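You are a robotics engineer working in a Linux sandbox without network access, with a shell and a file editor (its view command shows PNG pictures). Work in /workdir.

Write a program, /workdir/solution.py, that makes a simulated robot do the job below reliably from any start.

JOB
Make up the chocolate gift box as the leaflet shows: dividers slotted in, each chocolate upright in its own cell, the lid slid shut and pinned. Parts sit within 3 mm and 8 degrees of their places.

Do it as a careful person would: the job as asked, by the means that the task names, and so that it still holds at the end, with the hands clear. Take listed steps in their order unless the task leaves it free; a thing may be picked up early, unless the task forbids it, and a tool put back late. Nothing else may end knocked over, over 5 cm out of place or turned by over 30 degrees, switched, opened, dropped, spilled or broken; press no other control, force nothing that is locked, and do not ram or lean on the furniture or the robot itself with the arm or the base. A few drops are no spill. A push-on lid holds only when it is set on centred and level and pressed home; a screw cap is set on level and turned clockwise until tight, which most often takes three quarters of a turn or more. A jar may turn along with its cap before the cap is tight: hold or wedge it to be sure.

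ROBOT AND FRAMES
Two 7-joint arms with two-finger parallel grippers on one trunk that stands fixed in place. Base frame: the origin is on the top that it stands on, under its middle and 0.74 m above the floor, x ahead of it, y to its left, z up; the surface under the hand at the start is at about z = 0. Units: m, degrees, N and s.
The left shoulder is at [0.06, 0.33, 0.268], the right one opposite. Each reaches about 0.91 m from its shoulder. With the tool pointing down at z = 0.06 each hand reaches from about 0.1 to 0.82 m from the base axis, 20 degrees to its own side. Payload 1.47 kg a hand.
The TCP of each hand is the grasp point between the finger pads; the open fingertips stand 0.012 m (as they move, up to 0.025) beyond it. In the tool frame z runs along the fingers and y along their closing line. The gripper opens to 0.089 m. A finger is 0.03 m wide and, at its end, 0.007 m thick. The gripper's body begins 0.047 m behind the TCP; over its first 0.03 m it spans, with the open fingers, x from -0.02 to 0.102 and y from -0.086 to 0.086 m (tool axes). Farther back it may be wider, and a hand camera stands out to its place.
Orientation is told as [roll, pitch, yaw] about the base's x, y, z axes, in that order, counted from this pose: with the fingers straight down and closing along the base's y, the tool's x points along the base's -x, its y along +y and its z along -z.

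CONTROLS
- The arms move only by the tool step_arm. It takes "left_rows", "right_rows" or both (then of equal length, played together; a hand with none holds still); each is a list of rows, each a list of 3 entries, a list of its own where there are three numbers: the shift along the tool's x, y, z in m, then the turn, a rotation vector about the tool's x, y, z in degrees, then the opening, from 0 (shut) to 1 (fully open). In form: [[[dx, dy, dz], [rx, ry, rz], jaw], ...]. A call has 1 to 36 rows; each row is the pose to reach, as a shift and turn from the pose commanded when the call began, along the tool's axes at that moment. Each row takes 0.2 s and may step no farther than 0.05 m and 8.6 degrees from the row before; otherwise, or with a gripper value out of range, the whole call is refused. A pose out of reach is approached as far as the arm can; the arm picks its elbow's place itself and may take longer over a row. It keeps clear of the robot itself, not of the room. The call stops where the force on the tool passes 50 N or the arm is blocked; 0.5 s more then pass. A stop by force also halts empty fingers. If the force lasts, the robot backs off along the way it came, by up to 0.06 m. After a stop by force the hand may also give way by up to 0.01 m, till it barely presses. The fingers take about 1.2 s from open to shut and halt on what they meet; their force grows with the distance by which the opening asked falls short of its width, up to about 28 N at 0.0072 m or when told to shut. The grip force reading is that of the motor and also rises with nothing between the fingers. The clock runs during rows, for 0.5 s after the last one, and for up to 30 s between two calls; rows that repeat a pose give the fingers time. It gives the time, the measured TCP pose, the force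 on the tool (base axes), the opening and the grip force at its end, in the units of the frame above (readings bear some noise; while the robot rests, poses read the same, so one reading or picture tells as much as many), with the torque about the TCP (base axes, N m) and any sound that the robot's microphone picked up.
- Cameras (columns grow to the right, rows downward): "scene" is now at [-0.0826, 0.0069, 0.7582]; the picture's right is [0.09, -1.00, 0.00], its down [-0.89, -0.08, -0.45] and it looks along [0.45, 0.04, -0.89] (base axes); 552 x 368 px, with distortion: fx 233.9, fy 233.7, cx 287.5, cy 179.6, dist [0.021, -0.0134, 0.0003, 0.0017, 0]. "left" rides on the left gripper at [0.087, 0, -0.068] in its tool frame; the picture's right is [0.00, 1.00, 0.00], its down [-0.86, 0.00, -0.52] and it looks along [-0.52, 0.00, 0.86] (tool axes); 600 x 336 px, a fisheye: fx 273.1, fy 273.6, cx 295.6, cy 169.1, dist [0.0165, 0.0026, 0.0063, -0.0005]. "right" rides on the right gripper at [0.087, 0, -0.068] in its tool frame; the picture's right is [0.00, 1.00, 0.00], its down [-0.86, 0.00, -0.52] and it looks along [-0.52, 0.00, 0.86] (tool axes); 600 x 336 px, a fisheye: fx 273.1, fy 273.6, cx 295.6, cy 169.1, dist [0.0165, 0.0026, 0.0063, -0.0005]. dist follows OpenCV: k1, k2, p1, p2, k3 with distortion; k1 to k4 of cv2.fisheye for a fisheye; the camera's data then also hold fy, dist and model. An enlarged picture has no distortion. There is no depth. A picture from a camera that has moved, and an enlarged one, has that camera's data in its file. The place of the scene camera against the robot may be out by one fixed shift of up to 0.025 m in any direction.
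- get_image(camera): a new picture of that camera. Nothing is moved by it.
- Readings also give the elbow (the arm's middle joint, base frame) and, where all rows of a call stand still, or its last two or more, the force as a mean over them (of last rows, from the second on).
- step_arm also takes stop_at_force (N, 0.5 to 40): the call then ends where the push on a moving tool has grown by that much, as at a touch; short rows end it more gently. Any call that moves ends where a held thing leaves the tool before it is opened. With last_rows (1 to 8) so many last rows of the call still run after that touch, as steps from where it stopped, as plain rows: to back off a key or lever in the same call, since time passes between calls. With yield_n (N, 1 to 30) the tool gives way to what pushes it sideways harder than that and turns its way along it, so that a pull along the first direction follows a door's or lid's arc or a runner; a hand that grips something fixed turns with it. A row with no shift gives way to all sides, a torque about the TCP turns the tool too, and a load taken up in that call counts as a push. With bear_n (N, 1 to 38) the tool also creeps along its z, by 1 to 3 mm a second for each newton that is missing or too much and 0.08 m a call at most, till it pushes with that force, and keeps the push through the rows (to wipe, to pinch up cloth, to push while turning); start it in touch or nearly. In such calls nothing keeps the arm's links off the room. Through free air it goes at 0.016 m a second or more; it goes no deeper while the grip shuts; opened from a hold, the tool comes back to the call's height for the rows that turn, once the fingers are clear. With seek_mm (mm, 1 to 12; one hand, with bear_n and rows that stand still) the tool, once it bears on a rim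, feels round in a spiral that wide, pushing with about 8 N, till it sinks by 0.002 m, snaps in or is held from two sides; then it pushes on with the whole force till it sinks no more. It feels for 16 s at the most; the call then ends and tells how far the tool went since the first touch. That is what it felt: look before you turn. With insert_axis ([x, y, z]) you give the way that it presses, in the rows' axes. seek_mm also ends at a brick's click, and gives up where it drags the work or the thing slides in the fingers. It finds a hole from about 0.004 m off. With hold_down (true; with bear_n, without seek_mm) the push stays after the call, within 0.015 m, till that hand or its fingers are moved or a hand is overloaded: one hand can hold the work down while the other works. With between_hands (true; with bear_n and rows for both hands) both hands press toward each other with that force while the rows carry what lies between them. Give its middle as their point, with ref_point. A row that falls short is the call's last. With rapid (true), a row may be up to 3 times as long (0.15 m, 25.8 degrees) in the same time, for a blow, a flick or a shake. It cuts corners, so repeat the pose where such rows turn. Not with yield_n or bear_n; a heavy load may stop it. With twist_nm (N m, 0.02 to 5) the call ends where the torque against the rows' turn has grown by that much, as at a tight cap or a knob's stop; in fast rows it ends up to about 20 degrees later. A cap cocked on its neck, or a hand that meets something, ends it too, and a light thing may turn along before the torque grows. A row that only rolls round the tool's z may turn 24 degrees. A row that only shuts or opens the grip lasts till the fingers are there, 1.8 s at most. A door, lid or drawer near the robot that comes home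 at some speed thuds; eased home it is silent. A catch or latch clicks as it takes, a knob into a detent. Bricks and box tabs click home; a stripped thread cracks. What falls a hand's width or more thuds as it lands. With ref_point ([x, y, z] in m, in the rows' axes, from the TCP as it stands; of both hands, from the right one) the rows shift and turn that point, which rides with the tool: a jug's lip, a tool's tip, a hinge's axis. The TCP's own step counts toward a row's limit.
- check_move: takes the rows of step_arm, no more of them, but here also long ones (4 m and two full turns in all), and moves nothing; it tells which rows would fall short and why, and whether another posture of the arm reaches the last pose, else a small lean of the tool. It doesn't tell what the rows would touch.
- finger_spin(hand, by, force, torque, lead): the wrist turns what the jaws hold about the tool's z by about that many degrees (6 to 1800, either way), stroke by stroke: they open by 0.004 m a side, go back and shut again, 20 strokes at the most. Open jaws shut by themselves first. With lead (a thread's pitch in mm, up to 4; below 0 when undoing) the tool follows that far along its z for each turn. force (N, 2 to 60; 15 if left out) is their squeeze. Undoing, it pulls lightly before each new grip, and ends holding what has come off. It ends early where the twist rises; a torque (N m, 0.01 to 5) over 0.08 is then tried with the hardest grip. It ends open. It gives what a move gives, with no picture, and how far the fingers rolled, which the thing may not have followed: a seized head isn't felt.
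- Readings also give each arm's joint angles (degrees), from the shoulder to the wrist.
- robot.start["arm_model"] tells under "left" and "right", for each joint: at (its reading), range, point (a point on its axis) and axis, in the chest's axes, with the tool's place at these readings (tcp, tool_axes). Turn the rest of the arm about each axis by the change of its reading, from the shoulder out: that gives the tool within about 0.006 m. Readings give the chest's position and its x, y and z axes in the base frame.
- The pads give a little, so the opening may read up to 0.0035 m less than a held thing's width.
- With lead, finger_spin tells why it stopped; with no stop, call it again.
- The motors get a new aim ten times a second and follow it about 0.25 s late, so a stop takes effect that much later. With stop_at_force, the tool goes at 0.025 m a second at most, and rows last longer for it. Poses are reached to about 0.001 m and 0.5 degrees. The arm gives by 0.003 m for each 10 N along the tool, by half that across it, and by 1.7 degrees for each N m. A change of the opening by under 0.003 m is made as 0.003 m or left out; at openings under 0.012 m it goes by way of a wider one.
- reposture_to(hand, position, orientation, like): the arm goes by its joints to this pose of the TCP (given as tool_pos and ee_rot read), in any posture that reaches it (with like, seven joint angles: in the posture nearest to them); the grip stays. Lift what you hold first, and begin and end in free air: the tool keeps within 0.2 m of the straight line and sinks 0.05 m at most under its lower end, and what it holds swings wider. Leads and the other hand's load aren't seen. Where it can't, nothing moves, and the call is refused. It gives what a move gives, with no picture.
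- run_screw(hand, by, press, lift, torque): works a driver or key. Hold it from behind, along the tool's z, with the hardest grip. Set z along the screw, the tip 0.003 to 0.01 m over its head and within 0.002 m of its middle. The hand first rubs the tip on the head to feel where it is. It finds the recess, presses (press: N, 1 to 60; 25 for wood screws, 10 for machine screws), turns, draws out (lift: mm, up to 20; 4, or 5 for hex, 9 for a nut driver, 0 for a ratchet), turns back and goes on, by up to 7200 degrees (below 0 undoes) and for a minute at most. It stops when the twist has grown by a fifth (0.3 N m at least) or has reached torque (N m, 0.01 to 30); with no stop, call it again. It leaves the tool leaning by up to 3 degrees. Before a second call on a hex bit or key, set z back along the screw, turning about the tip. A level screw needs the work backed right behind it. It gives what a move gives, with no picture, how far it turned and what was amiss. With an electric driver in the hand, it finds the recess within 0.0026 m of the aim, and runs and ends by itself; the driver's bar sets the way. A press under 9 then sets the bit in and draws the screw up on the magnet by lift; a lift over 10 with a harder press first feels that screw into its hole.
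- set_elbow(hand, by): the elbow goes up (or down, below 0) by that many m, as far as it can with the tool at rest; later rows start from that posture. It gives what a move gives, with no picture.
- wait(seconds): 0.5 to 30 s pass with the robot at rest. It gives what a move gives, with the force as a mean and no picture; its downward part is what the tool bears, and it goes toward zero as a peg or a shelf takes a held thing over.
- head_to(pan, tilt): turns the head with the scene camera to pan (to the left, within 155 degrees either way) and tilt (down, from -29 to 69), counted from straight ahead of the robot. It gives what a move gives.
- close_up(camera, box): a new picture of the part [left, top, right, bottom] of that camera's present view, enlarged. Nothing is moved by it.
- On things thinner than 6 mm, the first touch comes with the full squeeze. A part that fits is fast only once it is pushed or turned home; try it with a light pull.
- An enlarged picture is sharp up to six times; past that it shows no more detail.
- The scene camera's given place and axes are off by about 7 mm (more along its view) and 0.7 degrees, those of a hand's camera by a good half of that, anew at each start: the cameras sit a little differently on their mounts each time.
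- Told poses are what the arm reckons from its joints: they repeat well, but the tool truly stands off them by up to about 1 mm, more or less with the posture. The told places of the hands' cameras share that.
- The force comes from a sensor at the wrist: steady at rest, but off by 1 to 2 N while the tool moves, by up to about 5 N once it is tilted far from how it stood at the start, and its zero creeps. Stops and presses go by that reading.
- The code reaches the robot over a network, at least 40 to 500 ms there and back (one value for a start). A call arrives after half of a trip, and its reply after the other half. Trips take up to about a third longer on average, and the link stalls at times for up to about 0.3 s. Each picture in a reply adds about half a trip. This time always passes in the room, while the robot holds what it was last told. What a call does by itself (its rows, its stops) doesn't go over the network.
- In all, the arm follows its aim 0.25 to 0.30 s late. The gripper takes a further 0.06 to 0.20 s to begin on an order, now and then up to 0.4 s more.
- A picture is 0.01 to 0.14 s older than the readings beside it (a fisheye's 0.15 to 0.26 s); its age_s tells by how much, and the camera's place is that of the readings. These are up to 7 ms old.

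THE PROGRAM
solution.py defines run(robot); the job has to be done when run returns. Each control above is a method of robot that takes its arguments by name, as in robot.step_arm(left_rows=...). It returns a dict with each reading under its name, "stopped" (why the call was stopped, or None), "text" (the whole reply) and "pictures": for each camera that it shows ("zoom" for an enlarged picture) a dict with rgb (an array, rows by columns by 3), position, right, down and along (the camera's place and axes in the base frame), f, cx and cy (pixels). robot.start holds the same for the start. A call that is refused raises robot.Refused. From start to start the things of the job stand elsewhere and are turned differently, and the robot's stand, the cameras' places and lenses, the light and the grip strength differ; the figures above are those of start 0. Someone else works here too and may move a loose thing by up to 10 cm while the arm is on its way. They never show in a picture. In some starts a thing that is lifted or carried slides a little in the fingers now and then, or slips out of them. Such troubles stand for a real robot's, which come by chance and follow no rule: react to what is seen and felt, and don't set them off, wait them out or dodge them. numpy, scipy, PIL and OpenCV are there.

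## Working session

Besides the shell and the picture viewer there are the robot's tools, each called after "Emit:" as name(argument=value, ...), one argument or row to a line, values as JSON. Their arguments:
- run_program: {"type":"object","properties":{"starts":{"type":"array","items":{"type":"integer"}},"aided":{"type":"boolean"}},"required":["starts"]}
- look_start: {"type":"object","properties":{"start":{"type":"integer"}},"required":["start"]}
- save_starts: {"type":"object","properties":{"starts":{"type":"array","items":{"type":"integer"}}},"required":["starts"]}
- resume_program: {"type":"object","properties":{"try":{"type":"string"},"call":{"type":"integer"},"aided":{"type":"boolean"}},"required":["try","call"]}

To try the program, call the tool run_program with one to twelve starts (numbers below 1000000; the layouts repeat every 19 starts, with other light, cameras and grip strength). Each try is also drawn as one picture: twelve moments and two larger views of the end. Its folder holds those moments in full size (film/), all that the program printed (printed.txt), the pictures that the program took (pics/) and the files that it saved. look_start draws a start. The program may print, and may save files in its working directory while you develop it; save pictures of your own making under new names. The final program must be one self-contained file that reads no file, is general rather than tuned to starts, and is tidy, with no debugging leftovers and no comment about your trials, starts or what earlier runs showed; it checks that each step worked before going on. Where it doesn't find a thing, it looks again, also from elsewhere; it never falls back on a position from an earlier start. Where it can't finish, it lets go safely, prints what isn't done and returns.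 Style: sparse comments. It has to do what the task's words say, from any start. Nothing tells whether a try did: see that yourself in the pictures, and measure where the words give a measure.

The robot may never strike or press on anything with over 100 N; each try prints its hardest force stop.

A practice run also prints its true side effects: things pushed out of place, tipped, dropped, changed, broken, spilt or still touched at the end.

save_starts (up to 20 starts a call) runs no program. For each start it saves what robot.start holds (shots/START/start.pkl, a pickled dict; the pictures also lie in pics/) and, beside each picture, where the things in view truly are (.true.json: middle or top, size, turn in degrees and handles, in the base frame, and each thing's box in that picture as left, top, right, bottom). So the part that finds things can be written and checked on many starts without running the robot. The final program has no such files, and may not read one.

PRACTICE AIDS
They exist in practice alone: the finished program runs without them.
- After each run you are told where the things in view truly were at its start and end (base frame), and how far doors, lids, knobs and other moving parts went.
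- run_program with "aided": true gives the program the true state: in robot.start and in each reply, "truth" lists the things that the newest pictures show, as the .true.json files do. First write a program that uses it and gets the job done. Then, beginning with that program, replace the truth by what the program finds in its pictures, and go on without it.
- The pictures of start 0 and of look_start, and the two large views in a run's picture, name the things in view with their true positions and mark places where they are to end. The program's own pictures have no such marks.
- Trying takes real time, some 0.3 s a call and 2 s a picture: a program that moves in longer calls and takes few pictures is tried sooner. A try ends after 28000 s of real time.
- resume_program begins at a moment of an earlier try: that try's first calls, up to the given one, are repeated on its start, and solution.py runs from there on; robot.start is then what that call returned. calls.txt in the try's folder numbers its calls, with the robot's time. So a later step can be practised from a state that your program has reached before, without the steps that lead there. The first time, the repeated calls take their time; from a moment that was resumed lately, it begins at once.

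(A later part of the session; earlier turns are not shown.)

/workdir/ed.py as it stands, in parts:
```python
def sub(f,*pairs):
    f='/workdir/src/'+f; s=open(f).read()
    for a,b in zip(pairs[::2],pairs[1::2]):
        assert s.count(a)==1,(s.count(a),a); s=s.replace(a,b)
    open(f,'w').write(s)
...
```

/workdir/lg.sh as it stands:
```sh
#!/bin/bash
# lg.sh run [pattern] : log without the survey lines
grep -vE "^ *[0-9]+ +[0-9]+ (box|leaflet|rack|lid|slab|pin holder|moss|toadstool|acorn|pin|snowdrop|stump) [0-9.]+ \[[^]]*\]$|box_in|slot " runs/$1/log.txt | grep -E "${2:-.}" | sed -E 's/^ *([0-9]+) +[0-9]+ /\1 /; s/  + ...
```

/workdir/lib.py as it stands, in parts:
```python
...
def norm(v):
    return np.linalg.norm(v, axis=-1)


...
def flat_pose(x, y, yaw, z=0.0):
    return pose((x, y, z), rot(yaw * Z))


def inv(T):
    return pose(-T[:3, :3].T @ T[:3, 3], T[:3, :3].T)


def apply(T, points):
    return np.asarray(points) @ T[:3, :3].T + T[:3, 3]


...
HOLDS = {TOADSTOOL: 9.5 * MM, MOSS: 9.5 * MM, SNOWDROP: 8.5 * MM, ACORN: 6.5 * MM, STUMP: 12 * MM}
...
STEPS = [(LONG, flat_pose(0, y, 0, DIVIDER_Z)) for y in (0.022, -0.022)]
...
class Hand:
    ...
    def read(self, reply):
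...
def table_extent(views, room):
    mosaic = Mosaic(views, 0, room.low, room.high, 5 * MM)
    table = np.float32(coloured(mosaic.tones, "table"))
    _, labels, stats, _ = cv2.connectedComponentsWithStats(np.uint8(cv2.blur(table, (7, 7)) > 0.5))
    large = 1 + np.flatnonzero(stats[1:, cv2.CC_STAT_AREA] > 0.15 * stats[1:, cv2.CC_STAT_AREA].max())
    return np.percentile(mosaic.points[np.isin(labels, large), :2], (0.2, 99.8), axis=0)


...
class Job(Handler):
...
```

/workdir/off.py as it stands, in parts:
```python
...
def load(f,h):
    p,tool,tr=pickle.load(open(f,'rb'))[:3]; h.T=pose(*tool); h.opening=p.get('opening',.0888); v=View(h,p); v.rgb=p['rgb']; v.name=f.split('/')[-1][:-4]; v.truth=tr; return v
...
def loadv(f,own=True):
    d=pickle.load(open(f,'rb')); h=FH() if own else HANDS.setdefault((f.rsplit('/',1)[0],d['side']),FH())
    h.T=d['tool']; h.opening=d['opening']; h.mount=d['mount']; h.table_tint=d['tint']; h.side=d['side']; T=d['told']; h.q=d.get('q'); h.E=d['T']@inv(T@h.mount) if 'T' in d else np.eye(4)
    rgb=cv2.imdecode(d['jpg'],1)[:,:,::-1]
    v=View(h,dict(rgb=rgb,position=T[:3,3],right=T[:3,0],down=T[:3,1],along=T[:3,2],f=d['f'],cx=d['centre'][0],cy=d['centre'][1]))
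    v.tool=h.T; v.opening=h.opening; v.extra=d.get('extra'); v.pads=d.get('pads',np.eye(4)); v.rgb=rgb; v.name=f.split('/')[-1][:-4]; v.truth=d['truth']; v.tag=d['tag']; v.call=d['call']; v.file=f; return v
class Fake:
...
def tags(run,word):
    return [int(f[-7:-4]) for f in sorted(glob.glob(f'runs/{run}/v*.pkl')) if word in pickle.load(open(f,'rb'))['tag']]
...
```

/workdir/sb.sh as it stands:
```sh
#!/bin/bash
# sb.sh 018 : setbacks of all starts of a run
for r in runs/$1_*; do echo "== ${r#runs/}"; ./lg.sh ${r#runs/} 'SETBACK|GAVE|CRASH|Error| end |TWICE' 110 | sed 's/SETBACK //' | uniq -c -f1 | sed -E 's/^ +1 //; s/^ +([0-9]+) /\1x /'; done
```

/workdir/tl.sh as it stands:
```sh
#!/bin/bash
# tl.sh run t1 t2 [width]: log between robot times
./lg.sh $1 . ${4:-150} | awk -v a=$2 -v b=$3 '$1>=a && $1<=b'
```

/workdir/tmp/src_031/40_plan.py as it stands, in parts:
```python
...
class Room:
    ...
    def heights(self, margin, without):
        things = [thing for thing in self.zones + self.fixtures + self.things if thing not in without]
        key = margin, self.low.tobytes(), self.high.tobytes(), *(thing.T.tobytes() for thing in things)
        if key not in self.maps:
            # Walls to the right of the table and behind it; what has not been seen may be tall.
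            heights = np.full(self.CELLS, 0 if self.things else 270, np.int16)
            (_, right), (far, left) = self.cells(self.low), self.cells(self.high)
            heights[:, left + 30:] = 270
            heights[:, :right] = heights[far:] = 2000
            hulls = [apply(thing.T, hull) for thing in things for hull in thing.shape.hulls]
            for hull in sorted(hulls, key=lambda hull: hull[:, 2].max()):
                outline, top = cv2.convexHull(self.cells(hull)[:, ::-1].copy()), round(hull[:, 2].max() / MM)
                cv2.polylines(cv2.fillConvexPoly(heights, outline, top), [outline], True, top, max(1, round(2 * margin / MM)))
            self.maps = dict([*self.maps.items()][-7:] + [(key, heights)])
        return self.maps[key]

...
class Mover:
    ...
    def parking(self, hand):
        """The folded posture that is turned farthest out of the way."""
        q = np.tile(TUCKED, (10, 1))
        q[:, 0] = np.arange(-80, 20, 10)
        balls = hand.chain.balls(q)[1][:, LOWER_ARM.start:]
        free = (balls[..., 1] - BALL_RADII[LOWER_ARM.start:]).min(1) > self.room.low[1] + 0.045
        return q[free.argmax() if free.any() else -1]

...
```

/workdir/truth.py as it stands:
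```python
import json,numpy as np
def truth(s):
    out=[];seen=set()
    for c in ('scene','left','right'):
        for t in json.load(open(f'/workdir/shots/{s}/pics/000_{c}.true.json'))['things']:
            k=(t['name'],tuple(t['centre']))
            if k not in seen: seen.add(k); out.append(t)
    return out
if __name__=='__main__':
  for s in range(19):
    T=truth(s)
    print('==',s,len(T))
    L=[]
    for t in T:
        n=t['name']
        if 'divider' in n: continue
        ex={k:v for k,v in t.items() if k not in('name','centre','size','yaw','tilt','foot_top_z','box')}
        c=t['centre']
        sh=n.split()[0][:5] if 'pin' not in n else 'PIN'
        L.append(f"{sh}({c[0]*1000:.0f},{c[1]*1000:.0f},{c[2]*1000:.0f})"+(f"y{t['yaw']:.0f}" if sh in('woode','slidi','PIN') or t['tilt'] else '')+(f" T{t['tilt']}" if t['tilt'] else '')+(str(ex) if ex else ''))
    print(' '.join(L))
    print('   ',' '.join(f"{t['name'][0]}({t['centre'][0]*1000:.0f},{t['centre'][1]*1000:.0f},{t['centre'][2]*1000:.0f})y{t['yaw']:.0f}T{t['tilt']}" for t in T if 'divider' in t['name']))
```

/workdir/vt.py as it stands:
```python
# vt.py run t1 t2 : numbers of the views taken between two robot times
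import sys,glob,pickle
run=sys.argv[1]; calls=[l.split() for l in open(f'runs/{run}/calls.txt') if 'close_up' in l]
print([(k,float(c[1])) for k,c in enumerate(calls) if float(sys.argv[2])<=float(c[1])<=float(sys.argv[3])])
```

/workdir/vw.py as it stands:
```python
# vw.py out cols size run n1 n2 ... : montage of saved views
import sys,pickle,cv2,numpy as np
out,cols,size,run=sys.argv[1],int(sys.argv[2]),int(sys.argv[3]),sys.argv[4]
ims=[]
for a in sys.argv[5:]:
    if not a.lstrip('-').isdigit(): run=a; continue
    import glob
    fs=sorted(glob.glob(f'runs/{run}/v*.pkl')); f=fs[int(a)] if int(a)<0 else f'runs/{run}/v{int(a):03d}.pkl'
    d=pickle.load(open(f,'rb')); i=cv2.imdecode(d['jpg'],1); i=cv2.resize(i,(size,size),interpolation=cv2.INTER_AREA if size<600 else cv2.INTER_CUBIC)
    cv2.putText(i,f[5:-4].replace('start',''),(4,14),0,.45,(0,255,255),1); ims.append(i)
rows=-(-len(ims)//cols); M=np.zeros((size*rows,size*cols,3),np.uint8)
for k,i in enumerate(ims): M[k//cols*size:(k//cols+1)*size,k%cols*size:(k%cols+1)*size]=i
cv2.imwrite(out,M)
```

Emit:
run_program(
  starts=[99,118,137,156,117,136,155,87],
  aided=true,
)

```text
start 99: the program ran to its end; ended at 1363 s after 812 calls; force stops 0; side effects: none; picture: runs/031_start99/film.png
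truly, at the start (base frame, m): wooden chocolate box middle [0.185, -0.104, 0.023], turned -88.0 degrees; long divider middle [0.116, -0.513, 0.019], turned -103.0 degrees; long divider middle [0.157, -0.522, 0.019], turned -103.0 degrees; short divider middle [0.198, -0.532, 0.019], turned -103.0 degrees; short divider middle [0.239, -0.541, 0.019], turned -103.0 degrees; moss chocolate middle [0.257, 0.198, 0.013], turned 136.0 degrees; toadstool chocolate middle [0.06, -0.08, 0.014], turned -132.0 degrees; stump chocolate middle [0.305, -0.023, 0.012], turned -11.0 degrees; snowdrop chocolate middle [0.32, 0.05, 0.011], turned -46.0 degrees; acorn chocolate middle [0.077, 0.046, 0.013], turned -85.0 degrees; moss chocolate middle [0.206, 0.153, 0.025], turned 111.0 degrees; toadstool chocolate middle [0.082, 0.095, 0.013], turned -83.0 degrees; snowdrop chocolate middle [0.068, -0.204, 0.014], turned 30.0 degrees; sliding lid middle [0.228, -0.306, 0.009], turned -89.0 degrees; chocolates leaflet middle [0.457, -0.113, 0.133], turned -97.0 degrees; marble slab middle [0.198, 0.084, 0.006], turned -90.0 degrees
truly, at the end (base frame, m): wooden chocolate box middle [0.203, -0.094, 0.023], turned -84.0 degrees; long divider middle [0.225, -0.092, 0.015], turned -84.0 degrees; long divider middle [0.182, -0.097, 0.015], turned 96.0 degrees; short divider middle [0.206, -0.117, 0.015], turned -174.0 degrees; short divider middle [0.201, -0.07, 0.015], turned 6.0 degrees; moss chocolate middle [0.209, -0.141, 0.018], turned 122.0 degrees; toadstool chocolate middle [0.241, -0.043, 0.019], turned -161.0 degrees; stump chocolate middle [0.247, -0.089, 0.017], turned 4.0 degrees; snowdrop chocolate middle [0.252, -0.136, 0.019], turned 41.0 degrees; acorn chocolate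 middle [0.203, -0.094, 0.02], turned 117.0 degrees; moss chocolate middle [0.155, -0.053, 0.018], turned -58.0 degrees; toadstool chocolate middle [0.16, -0.1, 0.019], turned 136.0 degrees; stump chocolate middle [0.165, -0.146, 0.017], turned 26.0 degrees; snowdrop chocolate middle [0.198, -0.047, 0.019], turned -179.0 degrees; sliding lid middle [0.204, -0.096, 0.046], turned -84.0 degrees; toadstool lock pin middle [0.212, -0.167, 0.051], turned -142.0 degrees

start 118: the program ran to its end; ended at 1743 s after 976 calls; force stops 0; side effects: none; picture: runs/031_start118/film.png
truly, at the start (base frame, m): wooden chocolate box middle [0.185, -0.104, 0.023], turned -88.0 degrees; long divider middle [0.116, -0.513, 0.019], turned -103.0 degrees; long divider middle [0.157, -0.522, 0.019], turned -103.0 degrees; short divider middle [0.198, -0.532, 0.019], turned -103.0 degrees; short divider middle [0.239, -0.541, 0.019], turned -103.0 degrees; moss chocolate middle [0.257, 0.198, 0.013], turned 136.0 degrees; toadstool chocolate middle [0.06, -0.08, 0.014], turned -132.0 degrees; stump chocolate middle [0.305, -0.023, 0.012], turned -11.0 degrees; snowdrop chocolate middle [0.32, 0.05, 0.011], turned -46.0 degrees; acorn chocolate middle [0.077, 0.046, 0.013], turned -85.0 degrees; moss chocolate middle [0.206, 0.153, 0.025], turned 111.0 degrees; toadstool chocolate middle [0.082, 0.095, 0.013], turned -83.0 degrees; stump chocolate middle [0.116, 0.237, 0.012], turned 151.0 degrees; snowdrop chocolate middle [0.068, -0.204, 0.014], turned 30.0 degrees; sliding lid middle [0.228, -0.306, 0.009], turned -89.0 degrees; toadstool lock pin middle [0.016, 0.189, 0.006], turned -143.0 degrees
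truly, at the end (base frame, m): wooden chocolate box middle [0.206, -0.103, 0.023], turned -84.0 degrees; long divider middle [0.228, -0.1, 0.015], turned -84.0 degrees; long divider middle [0.184, -0.105, 0.015], turned 96.0 degrees; short divider middle [0.208, -0.126, 0.015], turned -174.0 degrees; short divider middle [0.203, -0.079, 0.015], turned -174.0 degrees; moss chocolate middle [0.211, -0.15, 0.018], turned 146.0 degrees; toadstool chocolate middle [0.246, -0.05, 0.019], turned -179.0 degrees; stump chocolate middle [0.249, -0.098, 0.017], turned -2.0 degrees; snowdrop chocolate middle [0.254, -0.145, 0.019], turned 47.0 degrees; acorn chocolate middle [0.206, -0.103, 0.02], turned -97.0 degrees; moss chocolate middle [0.157, -0.061, 0.018], turned -12.0 degrees; toadstool chocolate middle [0.162, -0.108, 0.019], turned -93.0 degrees; stump chocolate middle [0.167, -0.154, 0.017], turned -174.0 degrees; snowdrop chocolate middle [0.201, -0.056, 0.019], turned -34.0 degrees; sliding lid middle [0.207, -0.106, 0.046], turned -83.0 degrees; toadstool lock pin middle [0.215, -0.177, 0.051], turned -142.0 degrees

start 137: the program ran to its end; ended at 1695 s after 907 calls; force stops 0; side effects: none; picture: runs/031_start137/film.png
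truly, at the start (base frame, m): wooden chocolate box middle [0.185, -0.104, 0.023], turned -88.0 degrees; long divider middle [0.116, -0.513, 0.019], turned -103.0 degrees; long divider middle [0.157, -0.522, 0.019], turned -103.0 degrees; short divider middle [0.198, -0.532, 0.019], turned -103.0 degrees; short divider middle [0.239, -0.541, 0.019], turned -103.0 degrees; moss chocolate middle [0.257, 0.198, 0.013], turned 136.0 degrees; toadstool chocolate middle [0.06, -0.08, 0.014], turned -132.0 degrees; stump chocolate middle [0.305, -0.023, 0.012], turned -11.0 degrees; snowdrop chocolate middle [0.32, 0.05, 0.011], turned -46.0 degrees; acorn chocolate middle [0.077, 0.046, 0.013], turned -85.0 degrees; moss chocolate middle [0.206, 0.153, 0.025], turned 111.0 degrees; toadstool chocolate middle [0.082, 0.095, 0.013], turned -83.0 degrees; stump chocolate middle [0.116, 0.237, 0.012], turned 151.0 degrees; snowdrop chocolate middle [0.068, -0.204, 0.014], turned 30.0 degrees; sliding lid middle [0.228, -0.306, 0.009], turned -89.0 degrees; toadstool lock pin middle [0.016, 0.189, 0.006], turned -143.0 degrees
truly, at the end (base frame, m): wooden chocolate box middle [0.206, -0.098, 0.023], turned -83.0 degrees; long divider middle [0.228, -0.095, 0.015], turned -83.0 degrees; long divider middle [0.184, -0.1, 0.015], turned 97.0 degrees; short divider middle [0.209, -0.121, 0.015], turned -173.0 degrees; short divider middle [0.203, -0.074, 0.015], turned 7.0 degrees; moss chocolate middle [0.211, -0.145, 0.018], turned 141.0 degrees; toadstool chocolate middle [0.243, -0.046, 0.019], turned -157.0 degrees; stump chocolate middle [0.25, -0.092, 0.017], turned 5.0 degrees; snowdrop chocolate middle [0.256, -0.14, 0.019], turned 90.0 degrees; acorn chocolate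 middle [0.206, -0.097, 0.02], turned -142.0 degrees; moss chocolate middle [0.156, -0.056, 0.018], turned 7.0 degrees; toadstool chocolate middle [0.163, -0.102, 0.019], turned -131.0 degrees; stump chocolate middle [0.167, -0.148, 0.017], turned 169.0 degrees; snowdrop chocolate middle [0.2, -0.051, 0.019], turned 75.0 degrees; sliding lid middle [0.206, -0.1, 0.046], turned -83.0 degrees; toadstool lock pin middle [0.215, -0.172, 0.051], turned -154.0 degrees

start 156: the program ran to its end; ended at 1852 s after 990 calls; force stops 0; side effects: none; picture: runs/031_start156/film.png
truly, at the start (base frame, m): wooden chocolate box middle [0.185, -0.104, 0.023], turned -88.0 degrees; long divider middle [0.157, -0.522, 0.019], turned -103.0 degrees; short divider middle [0.198, -0.532, 0.019], turned -103.0 degrees; short divider middle [0.239, -0.541, 0.019], turned -103.0 degrees; moss chocolate middle [0.257, 0.198, 0.013], turned 136.0 degrees; toadstool chocolate middle [0.06, -0.08, 0.014], turned -132.0 degrees; stump chocolate middle [0.305, -0.023, 0.012], turned -11.0 degrees; snowdrop chocolate middle [0.32, 0.05, 0.011], turned -46.0 degrees; acorn chocolate middle [0.077, 0.046, 0.013], turned -85.0 degrees; moss chocolate middle [0.206, 0.153, 0.025], turned 111.0 degrees; toadstool chocolate middle [0.082, 0.095, 0.013], turned -83.0 degrees; stump chocolate middle [0.116, 0.237, 0.012], turned 151.0 degrees; snowdrop chocolate middle [0.068, -0.204, 0.014], turned 30.0 degrees; sliding lid middle [0.228, -0.306, 0.009], turned -89.0 degrees; toadstool lock pin middle [0.016, 0.189, 0.006], turned -143.0 degrees; chocolates leaflet middle [0.457, -0.113, 0.133], turned -97.0 degrees
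truly, at the end (base frame, m): wooden chocolate box middle [0.206, -0.097, 0.023], turned -84.0 degrees; long divider middle [0.228, -0.095, 0.015], turned -84.0 degrees; long divider middle [0.184, -0.099, 0.015], turned -84.0 degrees; short divider middle [0.209, -0.12, 0.015], turned -174.0 degrees; short divider middle [0.204, -0.074, 0.015], turned 6.0 degrees; moss chocolate middle [0.211, -0.144, 0.018], turned 148.0 degrees; toadstool chocolate middle [0.244, -0.046, 0.019], turned -178.0 degrees; stump chocolate middle [0.249, -0.091, 0.017], turned 174.0 degrees; snowdrop chocolate middle [0.255, -0.139, 0.019], turned 95.0 degrees; acorn chocolate middle [0.206, -0.097, 0.02], turned -179.0 degrees; moss chocolate middle [0.158, -0.056, 0.018], turned -58.0 degrees; toadstool chocolate middle [0.163, -0.101, 0.019], turned -38.0 degrees; stump chocolate middle [0.168, -0.148, 0.017], turned 168.0 degrees; snowdrop chocolate middle [0.201, -0.05, 0.019], turned 145.0 degrees; sliding lid middle [0.206, -0.099, 0.046], turned -84.0 degrees; toadstool lock pin middle [0.214, -0.171, 0.051], turned -2.0 degrees

start 117: the program ran to its end; ended at 1909 s after 1004 calls; force stops 0; side effects: none; picture: runs/031_start117/film.png
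truly, at the start (base frame, m): wooden chocolate box middle [0.348, 0.058, 0.023], turned -93.0 degrees; long divider middle [0.334, -0.328, 0.019], turned -84.0 degrees; long divider middle [0.376, -0.324, 0.019], turned -84.0 degrees; short divider middle [0.417, -0.319, 0.019], turned -84.0 degrees; short divider middle [0.459, -0.315, 0.019], turned -84.0 degrees; moss chocolate middle [0.459, 0.245, 0.013], turned 46.0 degrees; toadstool chocolate middle [0.326, 0.334, 0.026], turned -143.0 degrees; stump chocolate middle [0.303, 0.213, 0.024], turned 161.0 degrees; snowdrop chocolate middle [0.456, 0.178, 0.014], turned -13.0 degrees; acorn chocolate middle [0.461, 0.084, 0.015], turned 84.0 degrees; moss chocolate middle [0.145, 0.262, 0.013], turned -113.0 degrees; toadstool chocolate middle [0.266, 0.432, 0.014], turned -133.0 degrees; stump chocolate middle [0.232, 0.386, 0.012], turned -179.0 degrees; snowdrop chocolate middle [0.225, 0.129, 0.014], turned 134.0 degrees; sliding lid middle [0.293, -0.131, 0.009], turned -84.0 degrees; toadstool lock pin middle [0.461, 0.309, 0.007], turned -9.0 degrees
truly, at the end (base frame, m): wooden chocolate box middle [0.348, 0.058, 0.023], turned -93.0 degrees; long divider middle [0.37, 0.057, 0.015], turned -93.0 degrees; long divider middle [0.327, 0.059, 0.015], turned -93.0 degrees; short divider middle [0.347, 0.034, 0.015], turned -3.0 degrees; short divider middle [0.35, 0.081, 0.015], turned -3.0 degrees; moss chocolate middle [0.346, 0.011, 0.018], turned 83.0 degrees; toadstool chocolate middle [0.326, 0.334, 0.026], turned -143.0 degrees; stump chocolate middle [0.393, 0.056, 0.017], turned -159.0 degrees; snowdrop chocolate middle [0.39, 0.009, 0.019], turned 148.0 degrees; acorn chocolate middle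 [0.349, 0.058, 0.02], turned 67.0 degrees; moss chocolate middle [0.307, 0.106, 0.018], turned 123.0 degrees; toadstool chocolate middle [0.395, 0.104, 0.019], turned -127.0 degrees; stump chocolate middle [0.309, 0.007, 0.017], turned 114.0 degrees; snowdrop chocolate middle [0.35, 0.105, 0.019], turned -133.0 degrees; sliding lid middle [0.293, -0.131, 0.009], turned -84.0 degrees; toadstool lock pin middle [0.461, 0.309, 0.007], turned -9.0 degrees

start 136: the program ran to its end; ended at 1357 s after 755 calls; force stops 0; side effects: none; picture: runs/031_start136/film.png
truly, at the start (base frame, m): wooden chocolate box middle [0.348, 0.058, 0.023], turned -93.0 degrees; long divider middle [0.334, -0.328, 0.019], turned -84.0 degrees; long divider middle [0.376, -0.324, 0.019], turned -84.0 degrees; short divider middle [0.417, -0.319, 0.019], turned -84.0 degrees; short divider middle [0.459, -0.315, 0.019], turned -84.0 degrees; moss chocolate middle [0.459, 0.245, 0.013], turned 46.0 degrees; toadstool chocolate middle [0.326, 0.334, 0.026], turned -143.0 degrees; stump chocolate middle [0.303, 0.213, 0.024], turned 161.0 degrees; snowdrop chocolate middle [0.456, 0.178, 0.014], turned -13.0 degrees; acorn chocolate middle [0.461, 0.084, 0.015], turned 84.0 degrees; moss chocolate middle [0.145, 0.262, 0.013], turned -113.0 degrees; toadstool chocolate middle [0.266, 0.432, 0.014], turned -133.0 degrees; stump chocolate middle [0.232, 0.386, 0.012], turned -179.0 degrees; snowdrop chocolate middle [0.225, 0.129, 0.014], turned 134.0 degrees; sliding lid middle [0.293, -0.131, 0.009], turned -84.0 degrees; toadstool lock pin middle [0.461, 0.309, 0.007], turned -9.0 degrees
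truly, at the end (base frame, m): wooden chocolate box middle [0.349, 0.058, 0.023], turned -93.0 degrees; long divider middle [0.372, 0.058, 0.015], turned 87.0 degrees; long divider middle [0.327, 0.06, 0.015], turned -93.0 degrees; short divider middle [0.348, 0.035, 0.015], turned -3.0 degrees; short divider middle [0.351, 0.082, 0.015], turned -3.0 degrees; moss chocolate middle [0.348, 0.012, 0.018], turned 65.0 degrees; toadstool chocolate middle [0.306, 0.061, 0.019], turned -167.0 degrees; stump chocolate middle [0.303, 0.013, 0.017], turned 51.0 degrees; snowdrop chocolate middle [0.351, 0.105, 0.019], turned 12.0 degrees; acorn chocolate middle [0.349, 0.058, 0.02], turned 51.0 degrees; moss chocolate middle [0.307, 0.107, 0.018], turned -157.0 degrees; toadstool chocolate middle [0.396, 0.103, 0.019], turned -142.0 degrees; stump chocolate middle [0.394, 0.056, 0.017], turned 122.0 degrees; snowdrop chocolate middle [0.391, 0.01, 0.019], turned 144.0 degrees; sliding lid middle [0.349, 0.056, 0.046], turned -93.0 degrees; toadstool lock pin middle [0.346, -0.016, 0.051], turned -102.0 degrees

start 155: the program ran to its end; ended at 1074 s after 612 calls; force stops 0; side effects: none; picture: runs/031_start155/film.png
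truly, at the start (base frame, m): wooden chocolate box middle [0.348, 0.058, 0.023], turned -93.0 degrees; long divider middle [0.334, -0.328, 0.019], turned -84.0 degrees; long divider middle [0.376, -0.323, 0.019], turned -84.0 degrees; short divider middle [0.418, -0.319, 0.019], turned -84.0 degrees; short divider middle [0.459, -0.315, 0.019], turned -84.0 degrees; moss chocolate middle [0.459, 0.245, 0.013], turned 46.0 degrees; toadstool chocolate middle [0.326, 0.334, 0.026], turned -143.0 degrees; stump chocolate middle [0.303, 0.213, 0.024], turned 161.0 degrees; snowdrop chocolate middle [0.456, 0.178, 0.014], turned -13.0 degrees; acorn chocolate middle [0.461, 0.084, 0.015], turned 84.0 degrees; moss chocolate middle [0.145, 0.262, 0.013], turned -113.0 degrees; toadstool chocolate middle [0.266, 0.432, 0.014], turned -133.0 degrees; stump chocolate middle [0.232, 0.386, 0.012], turned -179.0 degrees; snowdrop chocolate middle [0.225, 0.129, 0.014], turned 134.0 degrees; sliding lid middle [0.293, -0.131, 0.009], turned -84.0 degrees; toadstool lock pin middle [0.461, 0.309, 0.007], turned -9.0 degrees
truly, at the end (base frame, m): wooden chocolate box middle [0.349, 0.06, 0.023], turned -93.0 degrees; long divider middle [0.371, 0.059, 0.015], turned -93.0 degrees; long divider middle [0.327, 0.061, 0.015], turned -93.0 degrees; short divider middle [0.348, 0.037, 0.015], turned -3.0 degrees; short divider middle [0.35, 0.084, 0.015], turned -3.0 degrees; moss chocolate middle [0.348, 0.012, 0.018], turned 36.0 degrees; toadstool chocolate middle [0.305, 0.062, 0.019], turned 98.0 degrees; stump chocolate middle [0.392, 0.057, 0.017], turned 61.0 degrees; snowdrop chocolate middle [0.352, 0.106, 0.019], turned 9.0 degrees; acorn chocolate middle [0.349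, 0.06, 0.02], turned 106.0 degrees; moss chocolate middle [0.307, 0.108, 0.018], turned -129.0 degrees; toadstool chocolate middle [0.395, 0.104, 0.019], turned -143.0 degrees; stump chocolate middle [0.303, 0.015, 0.017], turned -146.0 degrees; snowdrop chocolate middle [0.391, 0.011, 0.019], turned 142.0 degrees; sliding lid middle [0.349, 0.058, 0.046], turned -92.0 degrees; toadstool lock pin middle [0.346, -0.014, 0.051], turned -104.0 degrees

start 87: the program ran to its end; ended at 1552 s after 830 calls; force stops 1, the hardest at 50 N; side effects: none; picture: runs/031_start87/film.png
truly, at the start (base frame, m): wooden chocolate box middle [0.278, -0.129, 0.023], turned -98.0 degrees; long divider middle [0.143, -0.546, 0.019], turned -68.0 degrees; long divider middle [0.182, -0.53, 0.019], turned -68.0 degrees; short divider middle [0.221, -0.514, 0.019], turned -68.0 degrees; short divider middle [0.259, -0.498, 0.019], turned -68.0 degrees; moss chocolate middle [0.238, 0.313, 0.013], turned 18.0 degrees; toadstool chocolate middle [0.348, 0.054, 0.014], turned 21.0 degrees; stump chocolate middle [0.271, 0.132, 0.024], turned 100.0 degrees; snowdrop chocolate middle [0.126, 0.178, 0.014], turned 135.0 degrees; acorn chocolate middle [0.101, -0.092, 0.015], turned -31.0 degrees; moss chocolate middle [0.141, -0.174, 0.013], turned -169.0 degrees; toadstool chocolate middle [0.318, -0.033, 0.013], turned -4.0 degrees; stump chocolate middle [0.363, 0.198, 0.012], turned -167.0 degrees; snowdrop chocolate middle [0.191, 0.15, 0.026], turned 27.0 degrees; sliding lid middle [0.242, -0.328, 0.009], turned -97.0 degrees; toadstool lock pin middle [0.324, 0.358, 0.006], turned -151.0 degrees
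truly, at the end (base frame, m): wooden chocolate box middle [0.278, -0.129, 0.023], turned -98.0 degrees; long divider middle [0.299, -0.132, 0.015], turned 82.0 degrees; long divider middle [0.256, -0.126, 0.015], turned 82.0 degrees; short divider middle [0.275, -0.152, 0.015], turned -8.0 degrees; short divider middle [0.281, -0.105, 0.015], turned -8.0 degrees; moss chocolate middle [0.272, -0.175, 0.018], turned -66.0 degrees; toadstool chocolate middle [0.328, -0.089, 0.019], turned -117.0 degrees; stump chocolate middle [0.227, -0.17, 0.017], turned -8.0 degrees; snowdrop chocolate middle [0.315, -0.181, 0.019], turned -163.0 degrees; acorn chocolate middle [0.278, -0.129, 0.02], turned -5.0 degrees; moss chocolate middle [0.241, -0.076, 0.018], turned -98.0 degrees; toadstool chocolate middle [0.235, -0.123, 0.019], turned 141.0 degrees; stump chocolate middle [0.321, -0.135, 0.017], turned 110.0 degrees; snowdrop chocolate middle [0.284, -0.082, 0.019], turned 121.0 degrees; sliding lid middle [0.277, -0.131, 0.046], turned -98.0 degrees; toadstool lock pin middle [0.267, -0.202, 0.051], turned 45.0 degrees
```

```bash
cd /workdir; ./sb.sh 031
```

```text
== 031_start117
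308 the short divider slipped out of the fingers
364 LOOK TWICE {'snowdrop': 4}
661 the snowdrop slipped out of the fingers
708 LOOK TWICE {'snowdrop': 1}
1225 the stump slipped out of the fingers
1284 LOOK TWICE {'stump': -1}
1303 no stump is to be seen
1366 LOOK TWICE {'stump': -1}
1395 the right hand finds no free way
1460 LOOK TWICE {'snowdrop': 1, 'stump': -1}
1487 no stump is to be seen
1544 LOOK TWICE {'stump': -1}
1623 the right hand finds no free way
1680 LOOK TWICE {'stump': -1}
1703 no stump is to be seen
1770 LOOK TWICE {'snowdrop': 1, 'stump': -1}
1823 no stump is to be seen
1880 LOOK TWICE {'stump': -1}
1900 no stump is to be seen
1909 end NOT DONE 11
== 031_start118
185 LOOK TWICE {'pin': 1, 'toadstool': -1}
413 the short divider slipped out of the fingers
527 LOOK TWICE {'toadstool': -1, 'snowdrop': 2, 'acorn': -1, 'stump': 1}
1387 the toadstool slipped out of the fingers
1743 end done 15
== 031_start136
179 the long divider slipped out of the fingers
235 LOOK TWICE {'snowdrop': 5}
827 the fingers missed the moss
886 LOOK TWICE {'snowdrop': 3}
1357 end done 15
== 031_start137
201 LOOK TWICE {'pin': 1, 'toadstool': -1}
1352 the toadstool slipped out of the fingers
1695 end done 15
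== 031_start155
1074 end done 15
== 031_start156
214 LOOK TWICE {'pin': 1, 'toadstool': -1, 'acorn': -1, 'stump': 1}
955 the acorn slipped out of the fingers
1060 the fingers met something beside the acorn
1344 the stump slipped out of the fingers
1852 end done 15
== 031_start87
479 the snowdrop slipped out of the fingers
553 LOOK TWICE {'acorn': -1}
1149 the fingers met something beside the toadstool
1246 the toadstool slipped out of the fingers
1552 end done 15
== 031_start99
193 LOOK TWICE {'pin': 1, 'toadstool': -1, 'acorn': -1, 'stump': 1}
1363 end done 15
```

```bash
cd /workdir && ./tl.sh 031_start117 1200 1226; echo ...; ./tl.sh 031_start117 1226 1909 | grep -E 'refit stump|CHECK|true-est|pinch|drawn|SETB'; echo; grep -n 'stop ' runs/031_start87/log.txt | grep -v touch | cut -c1-200; ./tl.sh 031_start87 1120 1150; python3 vt.py 031_start117 1290 1304
```

```text
1208 inspect stump [220.01 0.3 11.88] tilt 1 share 0.83 lead 0.62
1215 approach stump left 120.0 0.0 -10.0 0.0 cost 6.4
1215 refit stump [-0.38 0.87 -1.06 -0.61 -0.57 -0. ] 0.75
1215 true-est stump [ 0.01 -0.54 0.12] tilt 0 0 
1221 grasp stump 0.0275 0.0264 7.8 [ 0.3 0.1 -0.2]
1225 stop reposture_to 659 stopped (left hand): the held thing left the tool
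1225 SETBACK the stump slipped out of the fingers
1225 STEP stump [ 47. -44.]
...
1303 refit stump [ 3.36 5.8 -0.02 0.06 -0.73 0. ] 0.28
1303 SETBACK no stump is to be seen
1395 refit stump [ 5.23 1.33 -0.16 0.24 -0.37 0. ] 0.45
1395 CHECK stump [ 5.23 1.33 -0.16 0.24 -0.37 0. ]
1395 true-est stump [ 4.43 -0.79 -0.01] tilt 180 0 
1395 SETBACK the right hand finds no free way
1487 refit stump [ 7.82 5.92 0.01 0.13 0.06 -0. ] 0.29
1487 SETBACK no stump is to be seen
1573 refit stump [ 3.05 5.74 0.16 0.85 -0.62 -0. ] 0.52
1573 CHECK stump [ 3.05 5.74 0.16 0.85 -0.62 -0. ]
1573 true-est stump [-0.14 -2.89 0.12] tilt 180 1 
1599 refit stump [ 0.13 -2.81 -0.04 0.91 -0.05 -0. ] 0.45
1599 CHECK stump [ 0.13 -2.81 -0.04 0.91 -0.05 -0. ]
1599 true-est stump [ 8.57 -6.11 0.28] tilt 180 1 
1623 refit stump [ 7.74 5.36 -0.15 0.4 0.48 0. ] 0.48
1623 CHECK stump [ 7.74 5.36 -0.15 0.4 0.48 0. ]
1623 true-est stump [0.59 1.83 0.12] tilt 180 1 
1623 SETBACK the right hand finds no free way
1703 refit stump [ 6.19 4.38 0.07 0.02 -0.13 -0. ] 0.32
1703 SETBACK no stump is to be seen
1798 refit stump [ 3.63 6.9 0.17 0.48 -0.48 0. ] 0.44
1798 CHECK stump [ 3.63 6.9 0.17 0.48 -0.48 0. ]
1798 true-est stump [-1.24 -2.23 -0.57] tilt 180 1 
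1823 refit stump [ 3.09 -0.31 -0.04 -0.07 -0.69 -0. ] 0.43
1823 SETBACK no stump is to be seen
1900 refit stump [ 6.85 4.73 0.03 0.38 -0.17 -0. ] 0.31
1900 SETBACK no stump is to be seen

177: 479  488   stop reposture_to 239 stopped (left hand): the held thing left the tool
348:1148 1070   stop step_arm 610 stopped in row 2 (right hand): the force on the tool passed its limit at 50 N (the readings are from after the
368:1246 1160   stop reposture_to 658 stopped (right hand): the held thing left the tool
1120 set down [ 281.01 -649.4 20.07] tilt 20 drop 4.2
1137 inspect toadstool [ 289.76 -646.44 11.75] tilt 6 share 0.93 lead 0.59
1146 approach toadstool right 80.0 0.0 0.0 0.0 cost 0.0
1146 refit toadstool [-0.31 0.35 -0.46 0.06 -0.06 -0. ] 0.99
1146 true-est toadstool [-0.41 0.36 0.75] tilt 0 0 
1148 stop step_arm 610 stopped in row 2 (right hand): the force on the tool passed its limit at 50 N (the readings are from after the
1149 stop step_arm 611 stopped in row 2 (right hand): touch
1149 SETBACK the fingers met something beside the toadstool
1149 STEP toadstool [ 0. -44.]
[(147, 1293.8), (148, 1299.0), (149, 1303.6)]
```

```bash
cd /workdir && python3 vt.py 031_start87 1125 1175; python3 - <<'EOF'
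from off import *
for r,n in (('031_start87',11),('027_start68',11),('026_start49',11),('031_start99',4),('027_start70',13),('027_start75',18)):
    j=Job(Fake(n)); vs=[loadv(f'runs/{r}/v{k:03d}.pkl') for k in (1,3)]; a=table_extent(vs,j.room)
    vs=[loadv(f'runs/{r}/v{k:03d}.pkl') for k in tags(r,'overview')[-4:]]; print(r,a.ravel()*1e3,table_extent(vs,j.room).ravel()*1e3)
EOF
python3 vw.py tmp/m.png 4 380 031_start117 148 149 031_start87 1 4
```

```text
[(122, 1130.4), (123, 1136.9), (124, 1146.2), (125, 1156.1), (126, 1160.4), (127, 1169.1), (128, 1172.8)]
031_start87 [ -60. -750.  650.  490.] [ -60. -745.  575.  495.]
027_start68 [ -60. -735.  645.  495.] [ -60. -745.  525.  495.]
026_start49 [ -60. -745.  650.  495.] [ -60. -745.  570.  500.]
031_start99 [ -60. -750.  600.  505.] [ -60. -750.  570.  505.]
027_start70 [ -60. -850.  695.  400.] [ -60.   -845.74  675.    390.  ]
027_start75 [ -60. -840.  695.  400.] [ -60. -845.  545.  395.]
```

View /workdir/tmp/m.png

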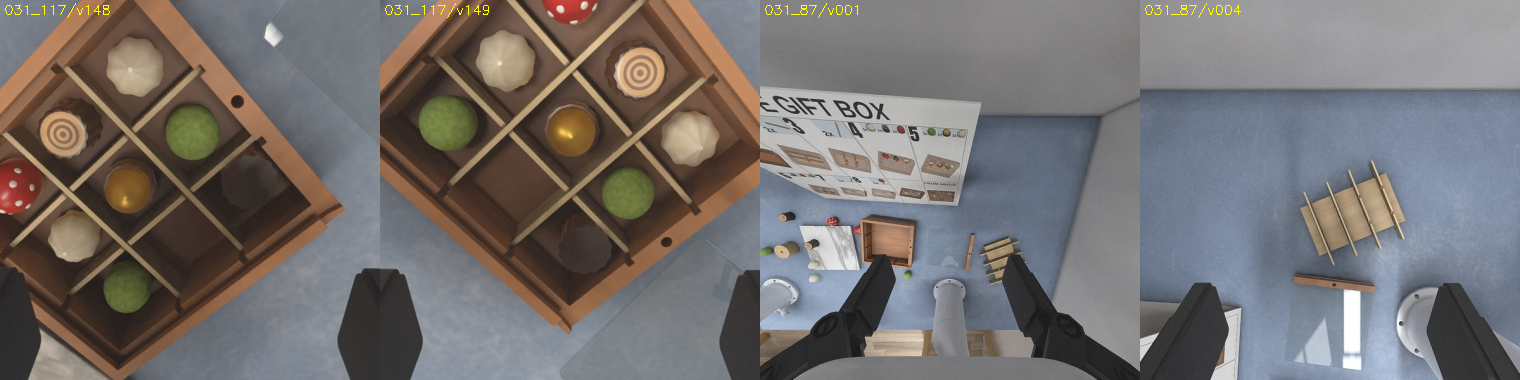

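```bash
cd /workdir
cat > tmp/e.py <<'EOF'
from ed import *
sub('40_plan.py',"heights[:, :right] = heights[far:] = 2000","heights[:, :right + 25] = heights[far - 25:] = 2000",
"self.room.low[1] + 0.045","self.room.low[1] + 0.055")
EOF
python3 tmp/e.py; ./build.sh; cat > tmp/g.py <<'EOF'
from off import *
import re
rows=[]
for pat in sys.argv[1:]:
  for r in sorted(glob.glob(f'runs/{pat}_*')):
    log=open(r+'/log.txt').read()
    if 'end done' not in log: continue
    tr={}
    for f in sorted(glob.glob(r+'/v*.pkl'))[-1:]: tr=pickle.load(open(f,'rb'))['truth']
    box=[t for t in tr if 'box' in t['name']][0]; B=flat_pose(*box['centre'][:2],box['yaw'])
    checks={}
    for part in log.split('STEP ')[1:]:
        c=re.findall(r'CHECK [a-z ]+\[([^\]]*)\]',part)
        if c: checks[part.split('\n')[0]]=np.array(c[-1].split(),float)
    for (kind,place),c in zip(STEPS,checks.values()):
        if kind in HOLDS:
            P=[apply(inv(B),t['centre'])-place[:3,3] for t in tr if kind.name+' choc' in t['name']]
            e=min(P,key=norm,default=np.ones(3))[:2]*1e3
            if norm(e)<20: rows.append((norm(e),r[5:],kind.name,place[:2,3]*1e3,e,c[:2]))
E=np.array([r[0] for r in rows]); print(len(E),np.percentile(E,(50,90,97,99,100)))
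D=np.array([r[4]-r[5] for r in rows]); print('true-check rms',np.sqrt((D**2).mean(0)),D.mean(0),'check',np.percentile([norm(r[5]) for r in rows],(50,75,90,97,100)))
for r in sorted(rows,key=lambda r:-r[0])[:12]: print('%.1f'%r[0],*r[1:])
EOF
python3 tmp/g.py 026 027 031; grep -c pinch runs/02[67]_*/log.txt runs/031*/log.txt | grep -v ':0' | tr '\n' ' '
```

```text
2081 solution.py
234 [0.91 1.41 2.1  2.83 3.16]
true-check rms [0.54 0.6 ] [-0.06  0.14] check [0.62 0.91 1.24 1.61 1.79]
3.2 027_start67 moss [47.  0.] [1. 3.] [-0.44  0.13]
3.2 027_start79 stump [ 47. -44.] [ 0.89 -3.02] [-0.24 -1.34]
2.9 027_start62 moss [47.  0.] [0.43 2.88] [0.14 0.06]
2.7 027_start79 toadstool [-47.  44.] [1.03 2.47] [0.22 0.95]
2.5 026_start49 snowdrop [-47.   0.] [-0.8   2.37] [-0.13  1.67]
2.3 031_start137 stump [ 47. -44.] [-2.13 -0.8 ] [-1.14  0.01]
2.2 027_start79 stump [ 0. 44.] [2.24 0.09] [-0.17 -1.2 ]
2.1 026_start45 toadstool [  0. -44.] [ 0.61 -2.01] [ 0.08 -1.79]
2.0 031_start118 toadstool [-47.  44.] [-1.53  1.32] [-1.24  1.08]
2.0 026_start47 snowdrop [47. 44.] [-2.  0.] [-1.4  -0.02]
2.0 026_start38 snowdrop [47. 44.] [-1.39  1.44] [-0.51  0.48]
1.8 031_start155 moss [47.  0.] [0.99 1.51] [-0.15  0.6 ]
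runs/026_start42/log.txt:2 runs/026_start47/log.txt:4 runs/026_start49/log.txt:1 runs/026_start60/log.txt:1 runs/027_start62/log.txt:1 runs/027_start67/log.txt:1 runs/027_start68/log.txt:1 runs/027_start98/log.txt:5 
```

```bash
cd /workdir && cat > tmp/h.py <<'EOF'
from off import *
def course(r,k):
    kind,place=STEPS[k]; last=None
    for f in sorted(glob.glob(f'runs/{r}/v*.pkl')):
        d=pickle.load(open(f,'rb')); tr=d['truth'] or []
        box=[t for t in tr if 'box' in t['name']]
        if not box: continue
        B=flat_pose(*box[0]['centre'][:2],box[0]['yaw'])
        for t in tr:
            e=(apply(inv(B),t['centre'])-place[:3,3])*1e3
            if kind.name+' choc' in t['name'] and norm(e)<15:
                s=(t['centre'],t['yaw'],t['tilt'],box[0]['centre'][:2],box[0]['yaw'])
                if s!=last: print(f[-8:-4],d['call'],' '.join(d['tag'].split()[-5:-2]),*s,e[:2])
                last=s
for a in sys.argv[1:]:
    r,k=a.split(':'); print(r); course(r,int(k))
EOF
python3 tmp/h.py 027_start67:8 027_start62:8 | cut -c1-150; for r in 027_start67 027_start62; do ./lg.sh $r 'STEP|CHECK|pinch|drawn|miss|left ' | sed -n '/STEP moss \[47/,/STEP acorn/p'; done
```

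```text
027_start67
v078 375 add settle measure [0.349, -0.072, 0.018] -67.0 0 [0.349, -0.026] -90.0 [-1.  0.]
v096 469 add settle measure [0.352, -0.073, 0.018] -67.0 0 [0.348, -0.026] -90.0 [0. 4.]
v119 583 run work add [0.352, -0.073, 0.018] -67.0 0 [0.349, -0.026] -90.0 [0. 3.]
v120 591 add settle measure [0.352, -0.073, 0.018] -67.0 0 [0.349, -0.025] -90.0 [1. 3.]
027_start62
v097 498 add settle measure [0.287, -0.122, 0.018] 136.0 0 [0.283, -0.076] -85.0 [-0.83 -0.02]
v115 590 add settle measure [0.29, -0.123, 0.018] 135.0 0 [0.282, -0.075] -85.0 [1.51 3.79]
v133 669 add settle measure [0.289, -0.122, 0.018] 135.0 0 [0.282, -0.075] -85.0 [0.43 2.88]
620 STEP moss [47. 0.]
642 approach moss left 310.0 0.0 0.0 0.0 cost 0.0
652 miss [-1.57 0.02 0. ] clear [8.23]
657 left 0.0 [ 0.04 0.04 10.56]
670 CHECK moss [-0.44 0.13 0.1 -0.03 0.02 -0. ]
670 STEP acorn [0. 0.]
866 STEP moss [47. 0.]
887 approach moss left 210.0 0.0 0.0 0.0 cost 0.0
899 miss [ 1.09 -0.43 0. ] clear [4.58]
903 left 0.0 [ 0.08 -0.19 10.71]
917 CHECK moss [ 0.14 0.06 0.07 -0.03 -0.13 -0. ]
917 STEP acorn [0. 0.]
```

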